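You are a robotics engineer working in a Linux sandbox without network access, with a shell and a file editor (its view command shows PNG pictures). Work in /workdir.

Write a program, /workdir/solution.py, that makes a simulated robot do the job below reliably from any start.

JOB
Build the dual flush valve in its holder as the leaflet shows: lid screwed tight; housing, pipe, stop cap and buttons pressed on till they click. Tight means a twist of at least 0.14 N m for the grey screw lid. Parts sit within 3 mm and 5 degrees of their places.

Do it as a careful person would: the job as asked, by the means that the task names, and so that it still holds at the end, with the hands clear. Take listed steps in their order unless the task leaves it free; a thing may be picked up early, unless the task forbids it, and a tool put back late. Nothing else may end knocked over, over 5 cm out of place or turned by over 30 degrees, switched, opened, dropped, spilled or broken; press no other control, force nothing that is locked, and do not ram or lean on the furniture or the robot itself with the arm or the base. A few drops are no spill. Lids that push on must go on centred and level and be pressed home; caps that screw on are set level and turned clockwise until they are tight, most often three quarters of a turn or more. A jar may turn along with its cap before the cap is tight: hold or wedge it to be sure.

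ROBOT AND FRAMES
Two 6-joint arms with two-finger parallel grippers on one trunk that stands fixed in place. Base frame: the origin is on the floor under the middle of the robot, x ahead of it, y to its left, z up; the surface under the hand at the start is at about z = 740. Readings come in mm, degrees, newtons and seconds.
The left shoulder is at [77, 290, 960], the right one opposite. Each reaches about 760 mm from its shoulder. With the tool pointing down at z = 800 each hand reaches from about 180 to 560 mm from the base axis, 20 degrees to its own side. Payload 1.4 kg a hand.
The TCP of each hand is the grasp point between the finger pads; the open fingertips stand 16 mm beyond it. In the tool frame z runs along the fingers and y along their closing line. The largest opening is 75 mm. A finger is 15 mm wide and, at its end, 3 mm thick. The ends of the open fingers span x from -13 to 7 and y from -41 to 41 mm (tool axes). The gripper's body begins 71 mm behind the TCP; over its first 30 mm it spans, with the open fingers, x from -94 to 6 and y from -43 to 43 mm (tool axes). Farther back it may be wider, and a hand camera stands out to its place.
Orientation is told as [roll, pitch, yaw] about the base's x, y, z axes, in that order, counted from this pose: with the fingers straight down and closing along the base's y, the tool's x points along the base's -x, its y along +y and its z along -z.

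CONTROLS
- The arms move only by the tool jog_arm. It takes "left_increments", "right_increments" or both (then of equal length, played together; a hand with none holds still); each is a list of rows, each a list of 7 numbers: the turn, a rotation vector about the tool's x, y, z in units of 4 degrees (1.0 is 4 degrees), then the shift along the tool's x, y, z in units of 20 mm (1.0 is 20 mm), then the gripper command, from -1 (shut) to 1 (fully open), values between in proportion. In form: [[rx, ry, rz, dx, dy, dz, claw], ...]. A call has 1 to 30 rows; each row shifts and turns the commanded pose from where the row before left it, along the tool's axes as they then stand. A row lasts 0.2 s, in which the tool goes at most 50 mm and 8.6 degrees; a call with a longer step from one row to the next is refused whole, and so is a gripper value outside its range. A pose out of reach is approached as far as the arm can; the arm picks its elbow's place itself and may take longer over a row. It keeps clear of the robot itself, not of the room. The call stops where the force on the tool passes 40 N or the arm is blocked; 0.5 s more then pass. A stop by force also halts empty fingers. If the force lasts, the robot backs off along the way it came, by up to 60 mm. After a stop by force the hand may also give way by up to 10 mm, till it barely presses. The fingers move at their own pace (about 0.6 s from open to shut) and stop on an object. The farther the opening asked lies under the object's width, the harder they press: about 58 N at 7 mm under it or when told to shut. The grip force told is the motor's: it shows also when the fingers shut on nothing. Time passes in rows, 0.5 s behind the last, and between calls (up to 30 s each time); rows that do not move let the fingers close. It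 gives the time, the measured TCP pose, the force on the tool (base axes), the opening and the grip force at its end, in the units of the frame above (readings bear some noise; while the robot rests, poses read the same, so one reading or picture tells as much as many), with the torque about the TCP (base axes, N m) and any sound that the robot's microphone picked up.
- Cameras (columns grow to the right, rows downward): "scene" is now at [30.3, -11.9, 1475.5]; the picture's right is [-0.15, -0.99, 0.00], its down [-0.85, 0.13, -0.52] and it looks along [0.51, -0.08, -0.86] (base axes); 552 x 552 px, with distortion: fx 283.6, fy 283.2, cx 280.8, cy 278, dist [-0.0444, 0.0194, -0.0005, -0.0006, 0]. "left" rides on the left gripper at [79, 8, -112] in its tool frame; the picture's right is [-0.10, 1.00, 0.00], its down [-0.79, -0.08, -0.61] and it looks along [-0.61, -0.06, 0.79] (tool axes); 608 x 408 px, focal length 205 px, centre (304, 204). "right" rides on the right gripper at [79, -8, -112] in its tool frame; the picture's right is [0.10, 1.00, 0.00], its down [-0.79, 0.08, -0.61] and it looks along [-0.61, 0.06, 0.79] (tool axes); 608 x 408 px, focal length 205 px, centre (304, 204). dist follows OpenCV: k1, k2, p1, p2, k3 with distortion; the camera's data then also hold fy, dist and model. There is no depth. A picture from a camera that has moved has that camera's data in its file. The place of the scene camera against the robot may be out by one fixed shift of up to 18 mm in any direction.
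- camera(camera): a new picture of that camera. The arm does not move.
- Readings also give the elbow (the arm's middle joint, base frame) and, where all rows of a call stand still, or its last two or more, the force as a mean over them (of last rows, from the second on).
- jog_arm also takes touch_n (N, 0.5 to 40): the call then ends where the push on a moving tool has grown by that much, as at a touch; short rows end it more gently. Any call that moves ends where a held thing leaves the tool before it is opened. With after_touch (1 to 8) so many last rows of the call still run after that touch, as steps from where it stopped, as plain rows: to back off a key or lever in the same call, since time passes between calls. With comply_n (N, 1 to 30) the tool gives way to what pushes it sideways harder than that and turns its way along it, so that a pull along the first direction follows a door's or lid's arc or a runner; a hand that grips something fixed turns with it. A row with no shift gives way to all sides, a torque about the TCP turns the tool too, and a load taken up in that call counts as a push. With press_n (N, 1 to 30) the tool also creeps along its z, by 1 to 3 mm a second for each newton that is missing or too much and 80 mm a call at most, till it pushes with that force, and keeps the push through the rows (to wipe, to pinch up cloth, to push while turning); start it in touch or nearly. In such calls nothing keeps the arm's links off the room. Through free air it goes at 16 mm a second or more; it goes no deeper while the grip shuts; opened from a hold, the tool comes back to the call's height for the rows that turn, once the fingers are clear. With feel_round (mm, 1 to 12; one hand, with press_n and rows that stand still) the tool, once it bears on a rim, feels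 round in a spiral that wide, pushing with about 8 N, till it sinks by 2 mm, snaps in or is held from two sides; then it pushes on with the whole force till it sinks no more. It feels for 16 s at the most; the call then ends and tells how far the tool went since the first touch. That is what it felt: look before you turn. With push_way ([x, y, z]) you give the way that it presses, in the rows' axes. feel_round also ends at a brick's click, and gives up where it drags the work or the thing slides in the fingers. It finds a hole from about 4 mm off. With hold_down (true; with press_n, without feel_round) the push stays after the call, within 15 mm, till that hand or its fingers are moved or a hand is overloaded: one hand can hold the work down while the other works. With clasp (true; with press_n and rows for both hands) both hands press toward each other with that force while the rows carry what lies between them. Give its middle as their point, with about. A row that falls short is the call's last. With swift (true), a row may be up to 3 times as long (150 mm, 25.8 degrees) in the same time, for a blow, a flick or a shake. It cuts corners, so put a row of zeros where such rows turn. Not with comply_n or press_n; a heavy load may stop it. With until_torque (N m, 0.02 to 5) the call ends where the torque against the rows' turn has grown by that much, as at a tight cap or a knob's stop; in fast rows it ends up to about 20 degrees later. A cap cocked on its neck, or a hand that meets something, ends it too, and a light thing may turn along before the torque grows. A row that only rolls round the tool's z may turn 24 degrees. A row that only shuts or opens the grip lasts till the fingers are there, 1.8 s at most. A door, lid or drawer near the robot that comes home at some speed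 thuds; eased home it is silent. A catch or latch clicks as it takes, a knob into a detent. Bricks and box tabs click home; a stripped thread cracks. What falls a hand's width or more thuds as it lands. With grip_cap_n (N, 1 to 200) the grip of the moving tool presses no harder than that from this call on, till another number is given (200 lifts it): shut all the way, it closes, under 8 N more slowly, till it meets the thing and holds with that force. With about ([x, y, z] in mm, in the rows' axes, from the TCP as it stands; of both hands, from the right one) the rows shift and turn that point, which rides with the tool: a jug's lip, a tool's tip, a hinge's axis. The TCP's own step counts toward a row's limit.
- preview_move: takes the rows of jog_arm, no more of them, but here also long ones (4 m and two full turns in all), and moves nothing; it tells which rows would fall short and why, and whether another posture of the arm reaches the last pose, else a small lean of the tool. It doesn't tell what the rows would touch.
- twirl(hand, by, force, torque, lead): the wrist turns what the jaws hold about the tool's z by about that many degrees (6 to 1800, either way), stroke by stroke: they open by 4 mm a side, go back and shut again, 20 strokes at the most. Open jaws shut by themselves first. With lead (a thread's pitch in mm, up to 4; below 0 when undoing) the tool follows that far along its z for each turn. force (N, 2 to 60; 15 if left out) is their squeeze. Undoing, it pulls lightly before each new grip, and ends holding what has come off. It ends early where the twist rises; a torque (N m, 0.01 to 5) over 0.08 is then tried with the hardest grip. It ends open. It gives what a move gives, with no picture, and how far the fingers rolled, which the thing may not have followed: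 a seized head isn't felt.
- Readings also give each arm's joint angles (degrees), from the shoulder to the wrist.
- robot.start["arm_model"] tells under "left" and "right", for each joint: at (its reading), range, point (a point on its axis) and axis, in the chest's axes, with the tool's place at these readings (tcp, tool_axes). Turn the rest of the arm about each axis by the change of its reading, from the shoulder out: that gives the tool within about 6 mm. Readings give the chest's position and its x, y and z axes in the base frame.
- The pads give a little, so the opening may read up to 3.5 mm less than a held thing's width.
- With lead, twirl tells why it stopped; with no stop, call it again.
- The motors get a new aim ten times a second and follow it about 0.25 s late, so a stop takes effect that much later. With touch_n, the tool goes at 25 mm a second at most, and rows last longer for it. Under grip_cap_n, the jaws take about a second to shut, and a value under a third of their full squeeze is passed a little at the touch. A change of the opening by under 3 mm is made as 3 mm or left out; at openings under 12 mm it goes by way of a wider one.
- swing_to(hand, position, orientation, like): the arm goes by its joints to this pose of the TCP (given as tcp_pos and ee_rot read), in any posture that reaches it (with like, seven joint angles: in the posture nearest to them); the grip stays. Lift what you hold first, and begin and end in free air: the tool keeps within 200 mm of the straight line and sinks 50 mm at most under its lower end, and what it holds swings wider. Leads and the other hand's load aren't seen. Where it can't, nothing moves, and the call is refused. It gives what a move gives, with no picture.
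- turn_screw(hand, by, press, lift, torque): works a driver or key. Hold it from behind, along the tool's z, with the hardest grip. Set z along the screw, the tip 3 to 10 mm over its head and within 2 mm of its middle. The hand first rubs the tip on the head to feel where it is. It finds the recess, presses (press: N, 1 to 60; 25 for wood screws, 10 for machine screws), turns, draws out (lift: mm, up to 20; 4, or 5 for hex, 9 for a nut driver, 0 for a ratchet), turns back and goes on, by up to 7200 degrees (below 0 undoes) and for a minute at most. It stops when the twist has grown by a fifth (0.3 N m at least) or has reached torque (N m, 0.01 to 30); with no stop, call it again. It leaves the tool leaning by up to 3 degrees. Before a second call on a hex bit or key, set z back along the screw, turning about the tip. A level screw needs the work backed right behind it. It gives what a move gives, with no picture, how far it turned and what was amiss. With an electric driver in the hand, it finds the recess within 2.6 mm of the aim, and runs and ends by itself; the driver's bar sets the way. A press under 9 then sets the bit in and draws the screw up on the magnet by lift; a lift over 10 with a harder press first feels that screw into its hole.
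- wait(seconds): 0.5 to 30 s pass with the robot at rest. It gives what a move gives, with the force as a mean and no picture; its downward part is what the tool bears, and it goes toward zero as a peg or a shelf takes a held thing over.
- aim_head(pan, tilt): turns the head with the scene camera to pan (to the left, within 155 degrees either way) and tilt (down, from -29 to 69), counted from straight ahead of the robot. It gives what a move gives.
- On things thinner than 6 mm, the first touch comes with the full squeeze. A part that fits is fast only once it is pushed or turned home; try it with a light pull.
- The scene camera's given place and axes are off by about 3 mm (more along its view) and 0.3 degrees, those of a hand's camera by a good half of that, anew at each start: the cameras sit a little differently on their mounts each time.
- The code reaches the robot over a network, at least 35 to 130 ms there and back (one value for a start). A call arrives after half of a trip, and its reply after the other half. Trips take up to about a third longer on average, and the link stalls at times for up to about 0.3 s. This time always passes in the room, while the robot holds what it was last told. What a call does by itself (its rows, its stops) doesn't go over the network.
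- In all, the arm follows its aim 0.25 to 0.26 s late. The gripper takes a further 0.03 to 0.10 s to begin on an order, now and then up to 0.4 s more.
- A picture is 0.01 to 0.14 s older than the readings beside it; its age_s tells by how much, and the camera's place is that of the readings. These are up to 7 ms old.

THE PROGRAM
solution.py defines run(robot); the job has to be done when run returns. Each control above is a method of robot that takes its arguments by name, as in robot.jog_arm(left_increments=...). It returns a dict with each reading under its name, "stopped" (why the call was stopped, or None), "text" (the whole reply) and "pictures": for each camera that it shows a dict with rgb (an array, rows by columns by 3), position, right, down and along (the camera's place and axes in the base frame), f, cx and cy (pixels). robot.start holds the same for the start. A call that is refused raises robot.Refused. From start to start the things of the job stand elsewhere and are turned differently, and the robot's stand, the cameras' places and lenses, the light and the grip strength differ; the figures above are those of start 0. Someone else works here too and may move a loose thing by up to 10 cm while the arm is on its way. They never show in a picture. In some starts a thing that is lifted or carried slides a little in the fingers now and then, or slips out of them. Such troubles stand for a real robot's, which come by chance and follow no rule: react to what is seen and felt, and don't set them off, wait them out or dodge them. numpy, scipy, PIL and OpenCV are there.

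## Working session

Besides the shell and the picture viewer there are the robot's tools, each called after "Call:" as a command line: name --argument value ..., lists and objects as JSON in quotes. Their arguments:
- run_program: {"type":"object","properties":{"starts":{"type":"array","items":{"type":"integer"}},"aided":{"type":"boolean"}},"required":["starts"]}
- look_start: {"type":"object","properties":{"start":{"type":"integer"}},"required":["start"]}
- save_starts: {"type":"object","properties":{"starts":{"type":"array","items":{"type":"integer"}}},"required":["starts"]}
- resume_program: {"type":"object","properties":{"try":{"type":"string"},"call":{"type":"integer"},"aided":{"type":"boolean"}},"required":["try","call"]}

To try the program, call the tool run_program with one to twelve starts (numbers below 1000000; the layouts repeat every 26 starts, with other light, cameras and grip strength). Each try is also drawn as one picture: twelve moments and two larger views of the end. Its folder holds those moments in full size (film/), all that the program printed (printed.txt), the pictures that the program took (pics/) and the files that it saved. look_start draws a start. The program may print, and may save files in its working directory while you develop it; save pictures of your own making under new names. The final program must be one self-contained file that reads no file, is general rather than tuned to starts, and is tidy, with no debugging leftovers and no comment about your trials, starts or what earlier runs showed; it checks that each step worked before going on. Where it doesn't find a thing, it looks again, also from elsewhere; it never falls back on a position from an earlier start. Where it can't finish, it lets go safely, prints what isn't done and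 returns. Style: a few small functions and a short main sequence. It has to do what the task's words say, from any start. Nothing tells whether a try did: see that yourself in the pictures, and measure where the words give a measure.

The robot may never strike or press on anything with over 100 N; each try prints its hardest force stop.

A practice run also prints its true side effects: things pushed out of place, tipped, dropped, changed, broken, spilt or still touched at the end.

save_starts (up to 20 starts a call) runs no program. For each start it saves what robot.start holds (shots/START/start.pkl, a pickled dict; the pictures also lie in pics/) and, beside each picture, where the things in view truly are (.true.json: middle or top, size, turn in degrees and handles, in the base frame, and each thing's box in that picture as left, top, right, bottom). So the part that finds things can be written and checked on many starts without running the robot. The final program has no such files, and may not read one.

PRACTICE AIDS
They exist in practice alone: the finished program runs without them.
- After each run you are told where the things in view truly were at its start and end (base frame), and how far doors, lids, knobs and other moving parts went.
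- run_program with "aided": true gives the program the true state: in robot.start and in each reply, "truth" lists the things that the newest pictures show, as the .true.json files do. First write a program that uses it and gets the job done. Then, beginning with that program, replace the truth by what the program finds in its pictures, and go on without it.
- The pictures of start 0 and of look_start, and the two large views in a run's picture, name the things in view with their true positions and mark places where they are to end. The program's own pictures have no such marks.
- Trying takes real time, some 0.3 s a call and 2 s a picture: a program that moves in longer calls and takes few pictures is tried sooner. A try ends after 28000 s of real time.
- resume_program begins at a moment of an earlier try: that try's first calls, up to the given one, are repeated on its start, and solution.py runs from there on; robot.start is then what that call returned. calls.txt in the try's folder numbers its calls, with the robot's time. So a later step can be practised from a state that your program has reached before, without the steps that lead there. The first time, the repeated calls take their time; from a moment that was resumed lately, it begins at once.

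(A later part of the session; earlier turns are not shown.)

View /workdir/v/a.png

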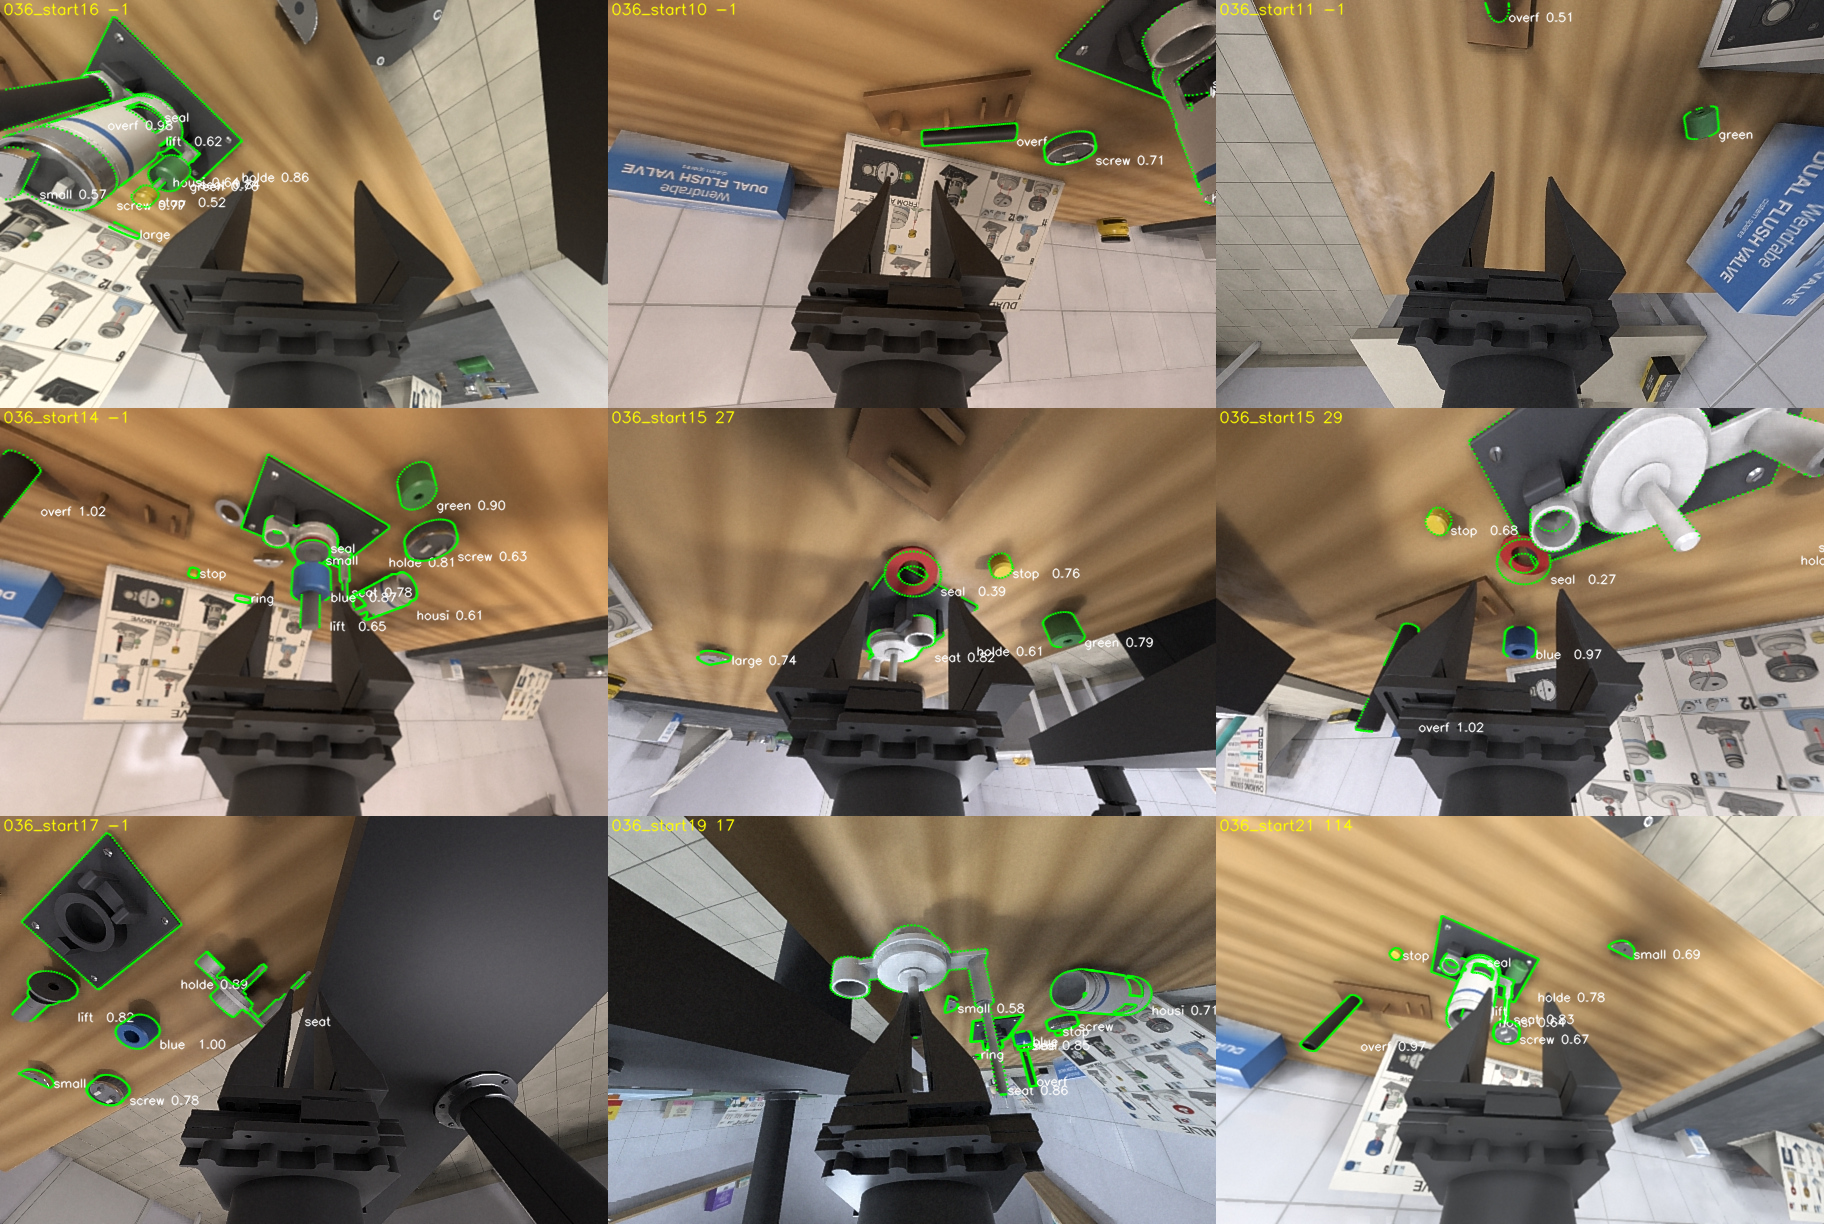

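```bash
cd /workdir && wc -l src/*.py && cat src/g_world.py
```

```text
  272 src/a_geometry.py
   72 src/b_parts.py
  104 src/c_kinematics.py
  118 src/d_filter.py
  188 src/e_arm.py
  196 src/f_vision.py
  226 src/g_world.py
  175 src/h_paths.py
  152 src/i_plans.py
  317 src/j_handling.py
  120 src/k_job.py
 1940 total
# ---------------------------------------------------------------- finding and following the parts

SEEN, FOUND = 0.45, 0.65  # least scores of a fit that confirms a part's pose, and of one that finds it anew
GRID = stack(*np.meshgrid(np.arange(100.0, 900, 5), np.arange(-750.0, 750, 5), indexing='ij'), TABLE)

# How far a part may have moved unseen: degrees about x, y, z, then mm along them.
PUSHED = [0.1, 0.1, 8, 7, 7, 0.1]  # on the table
TIPPED = [10, 10, 8, 4, 4, 4]      # as it fell
SLID = [1, 8, 1, 3, 0.2, 5]        # in the fingers
STUCK = [3, 3, 2, 1, 1, 14]        # on its way home
SCREWED = [1, 1, 60, 1, 1, 4]      # on its thread

# Tilt and roll at which a part rests on its side.
LYING = {SEAT: [(112.6, -77.6), (112.6, 77.6)], TUBE: [(97, 0)], HOUSING: [(90, 0), (90, 30), (90, 60)],
         **dict.fromkeys((BLUE, GREEN, CAP, PIPE), [(90, 0)])}


def resting(part, tilt, roll=0.0, height=0.0):
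    """The part's pose on the table at this tilt, with its middle over the origin."""
    T = pitched(tilt) @ at(yaw=roll)
    middle = apply(T, part.shape.middle) if tilt % 180 else np.zeros(3)
    lowest = apply(T, part.shape.rows[:, :3])[:, 2].min() - 0.4 if tilt else 0
    return at(-middle[0], -middle[1], TABLE + height - lowest) @ T


def likely_poses(part, dropped):
    """The ways in which the part may stand or lie: as it is laid out, and also as it may fall."""
    heights = {{WASHER: 16, PIPE: 8}.get(part, 0)} | ({0} if dropped else set())
    standing = [resting(part, 0, yaw, z) for yaw in range(0, max(part.symmetry, 1), 15) for z in heights]
    lying = LYING.get(part, []) if dropped or part in (HOUSING, TUBE) else []
    return standing + [at(yaw=yaw) @ resting(part, *way) for way in lying for yaw in range(0, 360, 15)]


def lookalikes(body):
    """Other poses in which a resting part may look much the same: turned about its axis or end for end."""
    ends = [body.T, turned(body.T, 180, body.centre)] if body.part.symmetry else []
    rolls = {HOUSING: np.arange(0, 90, 22.5), LID: range(0, 180, 30)}.get(body.part, (0,))
    return [T @ at(yaw=roll) for T in ends for roll in rolls][1:]


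def swung(body):
    """Poses of a held part that has swung far round between the pads."""
    pads = body.arm.pads
    return pads @ pitched(np.r_[-60:0:15, 15:61:15]) @ inv(pads) @ body.T


class World:
    """The two arms and all that is believed about the things on the table."""

    def __init__(self, robot):
        self.robot, self.kalman = robot, Filter()
        self.arms = [Arm(robot, self.kalman, name) for name in ('left', 'right')]
        self.bodies = {part: Body(self.kalman, part) for part in [HOLDER] + STEPS}
        self.bare = np.zeros(GRID.shape[:2], np.float32)
        self.peg_board = np.zeros((0, 3))
        self.holder_way = np.zeros(3)
        for arm in self.arms:
            self.align_camera(arm, Picture(robot.start['pictures'][arm.name], arm))
        gripper_depth.cache_clear()

    def align_camera(self, arm, picture):
        """Finds from the fingers' outline how the camera sits on its mount."""
        picture.depth[:], frame = 1e4, arm.mount.own().inverse()
        fit = picture.fit(Part('fingers', 'black', FingerOutline(arm.gap), 360), frame.T, self.kalman.spread(frame), ())
        if fit and fit.score > SEEN:
            self.kalman.update(frame, fit.info, fit.pull)

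    def known(self):
        return sorted((body for body in self.bodies.values() if body.known), key=lambda body: -body.shape.reach)

    def others(self, but, camera):
        """What may hide something from the camera, with its pose in the camera's frame."""
        shapes = [(other.shape, other.T) for other in self.known() if other not in but] + [(TRUNK, np.eye(4))]
        return [(shape, inv(camera) @ T) for shape, T in shapes]

    def shoot(self, arm):
        arm.refresh()
        return Picture(self.robot.camera(camera=arm.name)['pictures'][arm.name], arm)

    def fit(self, arm, picture, body, T, doubt=(0,) * 6):
        """Fits a known body from the guess T, with this doubt on top of the filter's own."""
        camera = arm.camera()
        cov = self.kalman.spread(camera.inverse() @ body.frame()) + body.roughness + body.noise(T, doubt)
        return picture.fit(body.part, inv(camera.T) @ T, cov, self.others([body], camera.T))

    def reconsider(self, arm, picture, body, doubt):
        """Moves the body to another pose if the picture clearly favours that."""
        def score_after(score, guesses, doubt, gain):
            fits = [self.fit(arm, picture, body, T, doubt) for T in guesses if score + gain < 1]
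            best = max(filter(None, fits), key=lambda fit: fit.score, default=None)
            if not best or best.score < max(FOUND - 0.1, score + gain):
                return score
            body.move(arm.camera().T @ best.T, doubt)
            return best.score

        fit = self.fit(arm, picture, body, body.T)
        score = fit.score if fit else 0
        if doubt is not SLID or fit and score < FOUND:
            score = score_after(score, [body.T], doubt, 0.15)
        edge_on = angle_between(arm.camera().T[:3, 3] - body.centre, UP) > 68 and body.shape.high[2] < 30
        if doubt is PUSHED and not edge_on:
            score_after(score, lookalikes(body), doubt, 0.06)
        if doubt is SLID and fit and score < SEEN:
            score_after(score, swung(body), doubt, 0.2)

    def track(self, arm, picture, body, doubt):
        """Follows a known body. Returns its score, or None if it is out of view or, like the held washer, deformed."""
        if length(body.centre - arm.camera().T[:3, 3]) > 300 + 8 * body.shape.reach or body.arm and body.part is WASHER:
            return None
        if doubt:
            self.reconsider(arm, picture, body, doubt)
        fit = self.fit(arm, picture, body, body.T)
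        if fit and fit.score > SEEN:
            frame = arm.camera().inverse() @ body.frame()
            sight = apply(frame.T, body.shape.middle)
            blur = (1.2 if body.arm or body.part.colour == 'chrome' else 0.3) / picture.focal / body.shape.size
            depth = np.r_[0, 0, 0, sight @ frame.T[:3, :3]] * length(sight) * blur
            self.kalman.update(frame, fit.info, fit.pull, body.roughness + np.outer(depth, depth))
        return fit and fit.score

    def candidates(self, picture, camera, body, poses):
        """The few poses on the table that best suit the colours: the part's own inside, the table's all round.

        Pixels that show another, surely known part count as table."""
        part, found, view = body.part, [], inv(camera)
        where = GRID[length(GRID - camera[:3, 3]) < 380 + 6 * body.shape.reach]
        sure = [other for other in self.known() if other is not body and (other.mounted or other.score > 0.75)]
        taken = picture.cover((other.shape, view @ other.T) for other in sure)
        tint = picture.tint(part.colour) * (picture.depth > 1e3) * (1 - 0.7 * taken)
        wood = np.max([picture.tint('wood'), 0.5 * (picture.depth < 1e3), 0.7 * taken], axis=0).astype(np.float32)
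        for T in poses:
            inside = apply(T, picture.coloured(part, T)[:48])
            spots = where - [0, 0, TABLE]
            for count in (3, 10):
                chance = sample(tint, picture.project(apply(view, spots[:, None] + inside[:count]))).mean(1)
                spots = spots[chance > 0.45]
            if not len(spots):
                continue
            ways = at(yaw=np.arange(0, 360, 22.5))[:, :3, 0]
            around = inside[(inside @ ways.T).argmax(0)] + 9 * ways
            score = (sample(tint, picture.project(apply(view, spots[:, None] + inside))).mean(1)
                     + 0.7 * sample(wood, picture.project(apply(view, spots[:, None] + around))).mean(1))
            found += [(score[i], at(*spots[i]) @ T) for i in np.argsort(-score)[:12]]
        best = []
        for score, T in sorted(found, key=lambda item: -item[0]):
            marks = apply(T, part.shape.cloud[:12])
            if score > 0.9 and all(length(marks - other).mean() > 4 + 0.15 * part.shape.reach for other, _ in best):
                best.append((marks, T))
            if len(best) == 6:
                break
        return [T for _, T in best]

    def rivals(self, body, T):
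        """The bodies that this one would overlap at T."""
        cloud = apply(T, body.shape.cloud[:150])
        return [other for other in self.known() if other is not body
                and length(other.centre - cloud.mean(0)) < other.shape.reach + body.shape.reach
                and (other.shape.distance(apply(inv(other.T), cloud)) < 1).mean() > 0.1]

    def find(self, arm, picture, body, guesses, least, slack=(0,) * 6):
        """Fits the part from each guess, and takes the best fit if it proves more than `least`."""
        camera = arm.camera()
        doubt = np.sqrt(np.diag(self.kalman.spread(camera)))
        best = (least, None, None)
        for T in guesses:
            rivals = [] if self.is_over_home(body, T) else self.rivals(body, T)
            sight = apply(T, body.shape.middle) - camera.T[:3, 3]
            ray = np.r_[0, 0, 0, sight @ T[:3, :3] / sight[2] * min(doubt[3:].max(), 3 + 5 * doubt[:3].max())]
            cov = body.noise(T, np.hypot(slack, [0.7 * doubt[:3].max()] * 2 + [7, 4, 4, 1])) + np.outer(ray, ray)
            cov[2, 2] += 100 * (body.part is HOUSING)
            fit = picture.fit(body.part, inv(camera.T) @ T, cov, self.others([body] + rivals, camera.T))
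            if fit and fit.proof > max([best[0]] + [other.score + 0.05 + other.mounted for other in rivals]):
                best = (fit.proof, fit, T, rivals)
        if best[1] is None:
            return False
        body.score, fit, T, rivals = best
        for other in rivals:
            other.forget()
        body.put(T, np.hypot(slack, [0.3, 0.3, 10, 50, 50, 0.4]))
        self.kalman.cov[body.slots, body.slots][2, 2] += 200 * (body.part is HOUSING)
        self.kalman.update(camera.inverse() @ body.frame(), fit.info, fit.pull, 0.05 * np.eye(6))
        return True

    def home(self, part):
        return self.bodies[part.base].T @ part.place

    def is_over_home(self, body, T, within=12):
        ready = body.part.base and self.bodies[body.part.base].mounted
        return ready and length((T - self.home(body.part))[:2, 3]) < within

    def search(self, arm, picture, body):
        """Searches the picture for a part. One that was lost may also lie askew, or hang on its way home.

        Buttons are not sought on the lid, whose own rim looks too much like one."""
        part, lost, least = body.part, body.lost_at is not None, max(FOUND, body.score + 0.03)
        guesses = self.candidates(picture, arm.camera().T, body, likely_poses(part, lost))
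        if self.find(arm, picture, body, guesses, least):
            self.find(arm, picture, body, lookalikes(body), body.score)
        elif lost and not body.known:
            if self.is_over_home(body, body.lost_at, 60) and part.base is not LID:
                guesses += list(at(z=np.arange(0, part.entry + 6, 8)) @ self.home(part))
            self.find(arm, picture, body, guesses, least, TIPPED)

    def orient_holder(self, arm, picture, holder):
        """The holder looks much the same end for end, so the evidence of all pictures is summed."""
        fits = [self.fit(arm, picture, holder, holder.T @ at(yaw=yaw)) for yaw in (0, 180)]
        if all(fits):
            self.holder_way += (fits[0].score - fits[1].score) * holder.T[:3, 0]
        if self.holder_way @ holder.T[:3, 0] < 0:
            holder.move(holder.T @ at(yaw=180), np.zeros(6))

    def map_table(self, arm, picture):
        points = apply(inv(arm.camera().T), GRID)
        near = picture.in_view(points) & (length(points) < 550)
        self.bare = np.maximum(self.bare, near * sample(picture.tint('wood', 2), picture.project(points)))

    def look(self, arm, seek=(), doubts=None):
        """Takes a picture, follows what is known and searches for the bodies in `seek`. Returns the scores."""
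        picture = self.shoot(arm)
        scores = {body: self.track(arm, picture, body, (doubts or {}).get(body)) for body in self.known()}
        for body in seek:
            self.search(arm, picture, body)
        if self.bodies[HOLDER].known and not self.bodies[HOLDER].mounted:
            self.orient_holder(arm, picture, self.bodies[HOLDER])
        self.map_table(arm, picture)
        return scores
```

```bash
cd /workdir && cat src/h_paths.py src/k_job.py
```

```text
# ---------------------------------------------------------------- room to move

def bench(world):
    """The holder's pose, turned so that its y points away from the robot."""
    T = world.bodies[HOLDER].T
    return T @ at(yaw=180 * (T[0, 1] < 0))


def leaflet_cloud(world):
    """A slope behind the holder that covers the leaning leaflet, except where the table is seen to be bare."""
    x, z = np.meshgrid(np.arange(-290.0, 320, 12), np.arange(0.0, 280, 12))
    cloud = apply(bench(world), stack(x, 175 + 0.55 * z, z).reshape(-1, 3))
    unknown = np.all([world.bare < 0.5] + [length(GRID - body.centre) > body.shape.reach + 25
                                           for body in world.known()], axis=0)
    covered = cv2.dilate(cv2.erode(np.float32(unknown), np.ones((13, 13))), np.ones((17, 17)))
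    return cloud[sample(1 - covered, (cloud - GRID[0, 0])[:, 1::-1] / 5) < 0.5]


class Room:
    """Everything that a moving arm has to keep clear of."""

    def __init__(self, world, *but):
        clouds = [apply(body.T, body.shape.cloud) for body in world.known() if body not in but and not body.arm]
        clouds += [apply(body.lost_at, body.shape.cloud) for body in world.bodies.values()
                   if not body.known and body.lost_at is not None]
        if world.bodies[HOLDER].known:
            clouds.append(leaflet_cloud(world))
        self.points = np.vstack(clouds + [world.peg_board, np.zeros((1, 3))])
        self.tree = cKDTree(self.points)

    def nearest(self, points):
        return self.tree.query(points, distance_upper_bound=100)[0].clip(0, 100)

    def for_hand(self, arm, tools, gap):
        """How far the hand is from the nearest thing on the table, for each pose."""
        corners = apply(tools, hand_corners(gap))
        low, high = corners.min(1) - 25, corners.max(1) + 25
        points = self.points[((self.points > low.min(0)) & (self.points < high.max(0))).all(1)]
        which, point = np.nonzero(((points > low[:, None]) & (points < high[:, None])).all(2))
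        local = np.einsum('ni,nij->nj', points[point] - tools[which, :3, 3], tools[which, :3, :3])
        clear = np.full(len(tools), 25.0)
        np.minimum.at(clear, which, hand_distance(local, gap, arm.side))
        return clear

    def for_arm(self, arm, q):
        """The same for the forearm and the wrist, and between the hand and the robot's trunk."""
        _, _, elbow, wrist, knuckle, _, tool = joint_frames(q)
        line = np.linspace(elbow[:, :3, 3], wrist[:, :3, 3], 5, axis=1)
        spots = apply(arm.foot.local, np.concatenate([line, apply(knuckle, np.array([(0.0, 0, 0), (65, 0, 0)]))], 1))
        trunk = TRUNK.distance(apply(arm.nominal @ tool, hand_corners(WIDEST)))
        return np.minimum(self.nearest(spots).min(1) - 45, trunk.min(1))

    def clearance(self, arm, q):
        """Least room about the arm and its load, for each set of joint angles."""
        tools, gap = arm.tool_at(q), max(arm.gap, arm.opening)
        clear = [self.for_hand(arm, tools, gap), self.for_arm(arm, q), hand_height(tools, gap)]
        if arm.load:
            points = apply(tools @ arm.load.local, arm.load.shape.cloud[:100])
            clear += [self.nearest(points).min(1) - 3, points[..., 2].min(1) - TABLE]
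        return np.min(clear, axis=0)


def hand_height(tools, gap):
    return apply(tools, hand_corners(gap))[..., 2].min(-1) - TABLE


def raised(q):
    """The same posture lifted by ever more, from the shoulder alone or drawn in as well."""
    lifts = [(0, 0), (7, 0), (15, 0), (25, 0), (38, 0), (14, 9), (29, 18), (48, 30), (15, 16), (30, 30)]
    return [(q + [0, -shoulder, elbow, 0, 0, 0]).clip(LOWEST, HIGHEST) for shoulder, elbow in lifts]


def route(world, arm, goal):
    """Joint angles on a way to the goal that keeps clear of everything, lifting no more than is needed."""
    room, start = Room(world), arm.q
    ends = arm.tool_at(np.array([start, goal]))[:, :3, 3]
    allowed = room.clearance(arm, np.array([start, goal])) - 2

    def shortfall(a, b):
        q = joint_line(a, b, 20)
        away = length(arm.tool_at(q)[:, None, :3, 3] - ends)
        return max(0, (np.minimum(24, (allowed + 0.25 * away).min(1)) - room.clearance(arm, q)).max())

    ups = [(shortfall(start, q), i, q) for i, q in enumerate(raised(start))]
    downs = [(shortfall(goal, q), i, q) for i, q in enumerate(raised(goal))]
    best = (np.inf, None)
    for up, down in sorted(((u, d) for u in ups for d in downs),
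                           key=lambda ud: abs(ud[0][2] - start).sum() + abs(ud[1][2] - goal).sum()):
        if max(up[0], down[0]) < best[0]:
            best = min(best, (max(up[0], down[0], shortfall(up[2], down[2])), [start, up[2], down[2], goal]),
                       key=lambda item: item[0])
    if best[0] > 17:
        raise Trouble('there is no clear way for the arm')
    legs = [joint_line(a, b, 32) for a, b in zip(best[1], best[1][1:]) if np.any(a != b)]
    return np.vstack([np.vstack([leg, leg[-1]]) for leg in legs] or [goal])


def park(world, arm):
    """Folds the arm away to its own side."""
    folded = np.array([50 * arm.side, -5, 98, 72, 0, 0])
    if np.abs(arm.q - folded).max() > 6:
        arm.follow(route(world, arm, folded), rest=0)


def travel(world, arm, q):
    for other in world.arms:
        if other is not arm:
            park(world, other)
    arm.follow(route(world, arm, q), rest=2)


def view(world, target, distance, turn):
    """Brings a hand camera to where it sees the target, as steeply as may be. Returns that arm, or None."""
    grids = np.meshgrid(np.arange(-90, 91, 15), np.arange(-10, 51, 5), (1, 1.2, 1.4), (-0.25, 0.05))
    offset, tilt, far, aside = (grid.ravel() for grid in grids)
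    cost = np.abs(tilt + 8) + 70 * far + 0.3 * np.abs(offset - turn) + 50 * aside
    back = distance * far[:, None] * unit(stack(aside, 0, 1))
    room, choices = Room(world), []
    for arm in world.arms:
        tools = at(*target, TABLE, heading(target - arm.foot.local[:2, 3]) + offset) @ pitched(180 - tilt)
        q = arm.joints_for(tools @ pose(shift=-arm.mount.local[:3, 3] - back))
        choices += [(cost[i] + 0.1 * abs(q[i, 0]), arm, q[i]) for i in np.flatnonzero(leeway(q) > 4)]
    for _, arm, q in sorted(choices, key=lambda choice: choice[0]):
        if room.clearance(arm, q[None])[0] > 24:
            with suppress(Trouble):
                travel(world, arm, q)
                return arm
            break
    return None


def look_at(world, target, turn=0):
    """Searches about a spot on the table for all parts that are not yet surely found."""
    arm = view(world, target, 285, turn)
    if arm:
        world.look(arm, [body for body in world.bodies.values() if body.score < 0.9 and not body.mounted])


def find_holder(world):
    holder = world.bodies[HOLDER]
    for arm in world.arms:
        world.look(arm, [holder])
    for turn in (0, 50, -50):
        for y in (0, -200, 200, -100, 100, -300, 300):
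            arm = holder.score < (FOUND if turn else 0.8) and view(world, np.array([440.0, y]), 300, turn)
            if arm:
                world.look(arm, [holder])
    if not holder.known:
        raise Trouble('the holder was not found')


def bench_spots(world, across):
    return apply(bench(world), np.array([(x, y, 0.0) for x in across for y in (-130, 70)]))[:, :2]


def locate(world, *bodies):
    """Looks for parts until all are known: where they were lost, then all over the table from other sides."""
    views = [(body.lost_at[:2, 3], turn) for body in bodies if body.lost_at is not None for turn in (0, 60, -60)]
    views += [(spot, turn) for turn in (45, -45) for spot in bench_spots(world, (0, 200, 400, -200, -400))]
    for spot, turn in views:
        if not all(body.known for body in bodies):
            look_at(world, spot, turn)
    return all(body.known for body in bodies)


def survey(world):
    """Finds the holder, the parts and the peg board that two of them lie on."""
    find_holder(world)
    for spot in bench_spots(world, (290, 100, -100, -290)):
        look_at(world, spot)
    locate(world, *world.bodies.values())
    world.bodies[HOLDER].mounted = True
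    washer, pipe = world.bodies[WASHER], world.bodies[PIPE]
    if washer.known and pipe.known:
        world.peg_board = apply(at(*washer.centre[:2], TABLE, heading(pipe.centre - washer.centre)), PEG_BOARD.cloud)
# ---------------------------------------------------------------- the lid

TIGHT = 0.17   # N m beyond what the arm's own friction reads
THREAD = 720   # degrees that the lid takes to run down
STROKE_GAP = 70


def plan_stroke(world, body):
    """The arm, its pose on the lid at which a long clockwise stroke begins, and the stroke's angle."""
    poses, costs = grasps(LID)
    room = Room(world, body)
    costs = np.array([strain(arm, world.home(LID) @ poses[0], STROKE_GAP, 36, room) for arm in world.arms]) + costs
    worst = np.maximum.accumulate([np.roll(costs, count, axis=1) for count in range(8)])
    total = worst[1:] + (20 / np.arange(1, 8)).reshape(-1, 1, 1, 1)
    if np.isinf(total.min()):
        raise Trouble('no arm can turn the lid')
    count, arm, yaw, tilt = np.unravel_index(total.argmin(), total.shape)
    return world.arms[arm], poses[0, yaw, tilt], 15 * (count + 1)


def turn(arm, path, limit, push=0):
    """Goes along the path, 15 degrees at a time, until the twist passes the limit. Returns the twists read."""
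    twists = []
    for piece in np.reshape(path[1:], (-1, 2, 6)):
        arm.follow(piece, push=push)
        twists.append(arm.torque)
        if arm.torque > limit:
            break
    return twists


def stroke(arm, path, limit, squeeze):
    """Grips the lid, turns it, lets go and comes back. Returns the twists read."""
    arm.fingers(0, squeeze)
    if abs(arm.gap - LID.grips[0].width) > 3:
        raise Trouble('the fingers missed the lid')
    twists = turn(arm, path, limit, arm.thrust(-2 * UP, PAD))
    arm.fingers(STROKE_GAP)
    arm.resume()
    arm.follow(path[2 * len(twists) - 1::-1])
    return twists


def tighten(world, body):
    """Screws the lid on until it resists three times running. The grip is light: the pads slide, no thread strips."""
    arm, grasp, sweep = plan_stroke(world, body)
    arm.opening = STROKE_GAP
    travel(world, arm, arm.joints_for(at(z=36) @ world.home(LID) @ grasp))
    world.look(arm, doubts={body: SCREWED})
    start = world.home(LID) @ grasp
    arm.settle(start, PAD)
    path = arm.joints_for(turned(start, np.arange(0, -sweep - 1, -7.5), world.home(LID)[:3, 3]))
    limit, twists = np.median(turn(arm, path, np.inf)) + TIGHT, []
    arm.follow(path[-2::-1])
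    while np.count_nonzero(np.greater(twists[-3:], limit)) < 3:
        if 15 * len(twists) > 1.5 * THREAD:
            raise Trouble('the lid does not get tight')
        twists += stroke(arm, path, limit, 16 + max(0, 15 * len(twists) - THREAD - 45) / 15)
    arm.slide(at(z=36) @ arm.tool, rest=2)
    body.put(world.home(LID), [0.5, 0.5, 4, 0.5, 0.5, 2])
    world.look(arm, doubts={body: SCREWED})
    if length(offset(world, body)) > 2.7:
        raise Trouble('the lid does not sit right')


# ---------------------------------------------------------------- the job

def mount(world, body):
    part = body.part
    if not sits(world, body):
        fetch(world, body)
        fitting = (WasherFitting if part is WASHER else Fitting)(world, body)
        if not is_in(world, body):
            fitting.approach()
            fitting.enter()
        fitting.drive()
        fitting.leave()
    if not sits(world, body):
        raise Trouble(f'the {part.name} does not ' + ('click' if part.clicks else 'sit right'))
    body.move(body.T @ at(yaw=-nearest_yaw(world, body)), np.zeros(6))
    place = at(z=part.release[0] * (part is LID)) @ part.place
    on_base = world.bodies[part.base].frame().inverse() @ body.frame()
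    world.kalman.expect(on_base, place, [0.4, 0.4, 0.7, 0.4, 0.4, 0.3])
    body.mounted = True


def do_step(world, body):
    """Mounts one part, beginning anew after any trouble."""
    for attempt in range(12):
        try:
            if attempt:
                back_off(world)
            if not locate(world, body):
                break
            if not body.mounted:
                mount(world, body)
            if body.part is LID:
                tighten(world, body)
            return
        except Trouble as trouble:
            print(f'Trying again: {trouble}.')
            body.bad_views += [arm.camera().T[:3, 3] for arm in world.arms]
    raise Trouble(f'the {body.part.name} ' + ('could not be mounted' if body.known else 'was not found'))


def run(robot):
    world, to_do = World(robot), list(STEPS)
    try:
        survey(world)
        while to_do:
            do_step(world, world.bodies[to_do[0]])
            to_do.pop(0)
    except (Trouble, robot.Refused) as trouble:
        print(f'Stopped: {trouble}.')
        with suppress(Trouble, robot.Refused):
            back_off(world)
    for arm in world.arms:
        with suppress(Trouble, robot.Refused):
            park(world, arm)
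    print('Not done: ' + ', '.join(part.name for part in to_do) if to_do else 'The valve is built.')
```

```bash
cd /workdir && cat src/j_handling.py
```

```text
# ---------------------------------------------------------------- picking up and setting down

def glance(world, arm, body):
    """Looks at the part, allowing for how it may have moved. Returns its score."""
    if body.arm or not world.is_over_home(body, body.T):
        doubt = SLID if body.arm else PUSHED
    else:
        doubt = None if body.clicked or body.part.colour == 'chrome' else STUCK  # chrome's edges don't tell its height
    return world.look(arm, doubts={body: doubt})[body]


def watch(world, arm, body):
    """Looks, and makes sure that the part is about where it is believed to be."""
    if body.arm and abs(arm.gap - arm.load_gap) > 4:
        raise Trouble(f'the {body.part.name} has slipped from the fingers')
    score = glance(world, arm, body)
    if score is not None and score < (0.3 if body.arm else SEEN):
        if not body.arm:
            body.forget()
        raise Trouble(f'the {body.part.name} is not where it was')


def offset(world, body):
    """Where the part's foot is from its place."""
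    return body.T[:3, 3] - world.home(body.part)[:3, 3]


def is_in(world, body):
    """Whether the part has entered its last tight fit."""
    part = body.part
    deep = offset(world, body)[2] < max(part.snug - 3.3, part.release[0] + 1.9) and tilt_of(body.T) < 12
    return body.clicked or deep and world.is_over_home(body, body.T, 4.5 if part.base is LID else 9)


def headroom(world, body):
    """How far the part has to be lifted to come free."""
    return max(36, body.part.entry + 16 - offset(world, body)[2]) if world.is_over_home(body, body.T) else 36


def reach_for(world, body, grasp):
    """Comes down on the part from above, correcting the aim by the hand's camera."""
    arm = grasp.arm

    def aim():
        before = body.T
        watch(world, arm, body)
        moved = twist(inv(before @ grasp.T) @ body.T @ grasp.T)
        if length(moved[:3]) > 15 or length(moved[3:]) > 25:
            raise Trouble(f'the {body.part.name} lies differently')
        return body.T @ grasp.T

    arm.opening = min(grasp.width + 16, WIDEST)
    travel(world, arm, arm.joints_for(lifted(body.T @ grasp.T, grasp.rise)))
    body.loosen([0.1, 0.1, 2, 1.5, 1.5, 0.1])
    T = aim()
    arm.follow(arm.joints_for(lifted(T, np.linspace(grasp.rise, 34, int(grasp.rise / 12)))), rest=0)
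    arm.settle(lifted(T, 18), PAD, (2.5, 3))
    arm.settle(aim(), PAD, (1.5, 1))
    T = aim()
    if not arm.is_at(T, PAD, (3, 2)):
        arm.settle(T, PAD, (1.5, 1))


def grip(world, body, grasp):
    arm = grasp.arm
    reach_for(world, body, grasp)
    if sits(world, body):
        raise Trouble(f'the {body.part.name} has settled by itself')
    arm.fingers(0, body.part.squeeze)
    if not (-12 if body.part is WASHER else -5) < arm.gap - grasp.width < 2.5:
        arm.fingers(grasp.width + 16)
        arm.resume()
        body.forget()
        raise Trouble(f'the fingers missed the {body.part.name}')
    body.last_rest = body.T
    body.hand_to(arm)
    arm.load, arm.load_gap, arm.heard = body, arm.gap, ''
    body.loosen([2, 1, 3, 0.25, 3, 0.25])
    pads = at(*apply(grasp.T, PAD), heading(grasp.T[:3, 1]) - 90)
    world.kalman.expect(body.own() @ Frame(pads, 0), inv(grasp.T) @ pads, [0.6, 99, 99, 99, 0.4, 99])


def lift(world, body):
    body.arm.slide(at(z=headroom(world, body)) @ body.arm.tool, rest=2)
    body.loosen([0.7, 1, 0.7, 0.1, 0.1, 0.7])
    watch(world, body.arm, body)


def carry(world, body, T):
    travel(world, body.arm, body.arm.joints_for(T @ inv(body.local)))
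    body.loosen([0.5, 1, 0.5, 0.1, 0.1, 1.2])


def let_go(arm, opening):
    """Opens the fingers. The robot may change the commanded pose as they open, so it is set anew."""
    arm.load.hand_to(None)
    arm.load = None
    arm.fingers(opening)
    arm.resume()


def set_down(world, body, rest):
    arm, held = body.arm, body.local
    carry(world, body, at(z=36) @ rest)
    glance(world, arm, body)
    if length(twist(inv(held) @ body.local)[:2]) > 12:
        raise Trouble(f'the {body.part.name} has turned in the fingers')
    tip = apply(body.local, body.shape.middle)
    arm.settle(at(z=6) @ rest @ inv(body.local), tip, (3, 2))
    arm.land(at(z=-2.5) @ rest @ inv(body.local), tip)
    let_go(arm, arm.gap + 14)
    body.put(at(*(body.centre - apply(rest, body.shape.middle))[:2]) @ rest, [0.3, 0.3, 3, 2, 2, 0.4])
    arm.slide(lifted(arm.tool, 36), rest=2)


def fetch(world, body):
    """Picks the part up, setting it down and taking it anew until it is held in a way that can bring it home."""
    for _ in range(5):
        grasp, rest = plan(world, body)
        grip(world, body, grasp)
        if is_in(world, body):
            return
        lift(world, body)
        if rest is None:
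            return
        set_down(world, body, rest)
    raise Trouble(f'the {body.part.name} could not be turned the right way')


def put_aside(world, body):
    """Sets a held part down on the table, upright or else as it lay."""
    arm, ways = body.arm, [resting(body.part, 0)] + ([body.last_rest] if tilt_of(body.last_rest) > 75 else [])
    rests = np.vstack([free_rests(world, body, T) for T in ways])
    costs = strain(arm, at(z=2) @ rests @ inv(body.local), arm.gap + 14, 36, Room(world)) + tilt_of(rests) / 30
    if np.isinf(costs.min(initial=np.inf)):
        raise Trouble(f'there is no room to set the {body.part.name} down')
    set_down(world, body, rests[costs.argmin()])


def back_off(world):
    """Lifts the hands clear of the work and sets down what they still hold. A part that is in its fit stays there."""
    for arm in world.arms:
        body = arm.load
        arm.fingers(*((0, body.part.squeeze) if body else (max(arm.opening, arm.gap + 10),)))
        lost = body and abs(arm.gap - arm.load_gap) > 4
        if lost or body and is_in(world, body):
            let_go(arm, arm.load_gap + 10)
        if lost:
            body.forget()
        if arm.tool[2, 3] < TABLE + 200:
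            arm.slide(at(z=headroom(world, body)) @ arm.tool if arm.load else lifted(arm.tool, 36), rest=2)
        if arm.load:
            put_aside(world, body)


# ---------------------------------------------------------------- fitting a part

HOVER = 2.5  # mm over the fit at which the aim is checked
SEARCH = [(0, 0), (0, 0), (0.8, 0), (-0.8, 0), (0, 0.7), (0, -0.7), (1.6, 0), (-1.6, 0)]  # aims across the fingers


def press(arm, T, tip, force):
    """Pushes straight down at T, with the force rising and falling again."""
    q, push = arm.joints_for(T), arm.thrust(-force * UP, tip)
    rising = np.r_[np.linspace(0, 1, int(force / 2.5) + 2), 1, 1][:, None]
    falling = np.linspace(0.7, 0, len(rising) // 3 + 1)[:, None]
    arm.follow([q] * len(rising), push=rising * push)
    arm.send(q + arm.sag + falling * (arm.aim - q - arm.sag), rest=1)


def wiggle(arm, T, tip, force, sway):
    """Pushes down at T while pushing sideways, round and round, and twisting to and fro."""
    count = np.arange(26)
    swell = np.interp(count, [0, 18, 23, 25], [0.2, 1, 1, 0])
    forces = stack(sway * swell * np.cos(count), sway * swell * np.sin(count), -force * np.minimum(count / 3, 1))
    path = turned(T, 3 * swell * np.sin(0.7 * count), apply(T, tip))
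    arm.follow(arm.joints_for(path), push=arm.thrust(forces, tip))


def nearest_yaw(world, body):
    """Of the ways in which the part may be turned at its place, the nearest to how it is turned now."""
    yaws = home_yaws(body.part)
    return yaws[np.argmax((world.home(body.part) @ at(yaw=yaws))[:, :3, 0] @ body.T[:3, 0])]


def sits(world, body):
    """Whether the part has clicked, or is seen at its place: the lid on its thread, the washer flat on its boss."""
    part, (x, y, z) = body.part, offset(world, body)
    if part.clicks or not is_in(world, body):
        return body.clicked
    if part is WASHER:
        return z + 22 * RAD * tilt_of(inv(world.home(part)) @ body.T) < 2
    return np.hypot(x, y) < 3 and z < 2.7 + part.release[0]


class Fitting:
    """Brings a held part to its place, turned in the way that suits the arm best."""

    def __init__(self, world, body):
        self.world, self.body, self.part, self.arm = world, body, body.part, body.arm
        self.choose(np.array([nearest_yaw(world, body)]) if is_in(world, body) else home_yaws(self.part))

    def choose(self, yaws):
        tools = self.world.home(self.part) @ at(yaw=yaws) @ inv(self.body.local)
        costs, heights = mounting(self.world, self.arm, self.part, tools, self.arm.gap)
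        if np.isinf(costs.min()):
            raise Trouble(f'the {self.part.name} is badly held')
        self.yaw, self.release = yaws[costs.argmin()], heights[costs.argmin()]

    def place(self, z):
        return at(z=z) @ self.world.home(self.part) @ at(yaw=self.yaw)

    def over(self, z, aside=np.zeros(3)):
        """The tool's pose with the part this high over its place, and the part's foot in the tool's frame."""
        return at(*aside) @ self.place(z) @ inv(self.body.local), self.body.local[:3, 3]

    def watch(self):
        held = self.body.local
        watch(self.world, self.arm, self.body)
        if length(twist(inv(held) @ self.body.local)[:2]) > 6:
            self.choose(np.array([self.yaw]))

    def approach(self):
        """Carries the part to just over its last tight fit."""
        part, arm = self.part, self.arm
        carry(self.world, self.body, self.place(part.entry + 22))
        if part is not SEAT:
            self.world.bodies[part.base].loosen([0.3, 0.3, 3 if part.base is LID else 0.7, 0.2, 0.2, 0.1])
        self.watch()
        if part.entry > part.snug:
            arm.settle(*self.over(part.entry + 6), (2, 3))
            self.watch()
            arm.slide(self.over(part.snug + 16)[0], 5)
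        arm.settle(*self.over(part.snug + 7), (2, 2))
        self.watch()

    def hover(self, aside):
        """Comes to rest just over the fit, at a spot from which the shoulder alone lowers the part into it."""
        way = self.arm.rates(self.body.local[:3, 3])[:, 1]
        way = way / way[2]
        for slack in (0.4, 0.5, 0.6):
            self.arm.settle(*self.over(self.part.snug, aside + HOVER * way), (0.3, 1.2), way)
            self.watch()
            if self.arm.is_at(*self.over(self.part.snug, aside + HOVER * way), (slack, 2), way):
                break

    def has_entered(self):
        """A part that seems to have stopped well over the rim rests on it, and is farther from the camera."""
        world, body = self.world, self.body
        glance(world, self.arm, body)
        high, sight = offset(world, body)[2] - self.part.snug, unit(body.centre - self.arm.camera().T[:3, 3])
        if 2 < high < 7 and sight[2] < -0.5 and not body.clicked:
            body.move(at(*sight * (high - 0.5) / -sight[2]) @ body.T, [0, 0, 0, 0.3, 0, 0.3])
        return is_in(world, body)

    def enter(self):
        """Aims by the camera and lowers the part into its fit; where it catches, tries spots round about."""
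        arm, snug = self.arm, self.part.snug
        for attempt, (x, y) in enumerate(SEARCH):
            self.hover(arm.pads[:3, :2] @ (x, y))
            arm.dip(self.body.local[:3, 3], offset(self.world, self.body)[2] - snug + 6.5)
            arm.slide(self.over(snug - 9)[0], 3)
            if self.has_entered():
                return
            if attempt % 2:
                wiggle(arm, *self.over(snug - 3), 2, 1.5)
                if self.has_entered():
                    return
        raise Trouble(f'the {self.part.name} does not go on')

    def drive(self):
        """Slides the part on as far as the fingers can go with it, presses it home and lets go."""
        arm, z = self.arm, self.release
        arm.slide(self.over(z - 1)[0], 4)
        if offset(self.world, self.body)[2] > z + (4 if self.part.clicks else 2.5):
            wiggle(arm, *self.over(z), 3, 2)
        if self.part.clicks:
            for force in (26, 32, 36):
                if not self.body.clicked:
                    press(arm, *self.over(0), force)
        elif z == self.part.release[0]:
            press(arm, *self.over(z), 5)
        let_go(arm, arm.gap + 10)

    def leave(self):
        """Backs off, and looks at the part from near and from farther away."""
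        world, body, arm = self.world, self.body, self.arm
        body.put(self.place(self.release * (self.part is LID)), [2.5, 2.5, 2, 0.7, 0.7, 2])
        near = glance(world, arm, body)
        arm.slide(at(z=self.part.entry + 22 - self.release) @ arm.tool, rest=2)
        scores = [score for score in (near, glance(world, arm, body)) if score is not None]
        if not body.clicked and ('thud' in arm.heard or max(scores, default=1) < SEEN):
            body.forget()
            raise Trouble(f'the {self.part.name} is not seen at its place')


class WasherFitting(Fitting):
    """The washer is not round in the grip. Laid off centre on its boss it tips, and then a finger pushes it on."""

    def enter(self):
        """Its hole is wide of the post."""

    def drive(self):
        """Fingers that stop wide of the washer have met the seat under it, and go again a little higher."""
        arm, across = self.arm, self.arm.pads[:3, 1]
        arm.settle(*self.over(self.release, 3 * across), (0.7, 0.8))
        T, tip = self.over(0, -1.5 * across)
        T = at(z=self.place(0)[2, 3] - apply(T, FINGERTIP)[:, 2].min()) @ T
        let_go(arm, 62)
        for height in (1.9, 3.1, 4.3):
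            arm.settle(at(z=height) @ T, tip, (0.7, 0.5))
            arm.fingers(43, 2)
            pushed = arm.gap < 46
            arm.fingers(60)
            arm.resume()
            if pushed:
                break
```

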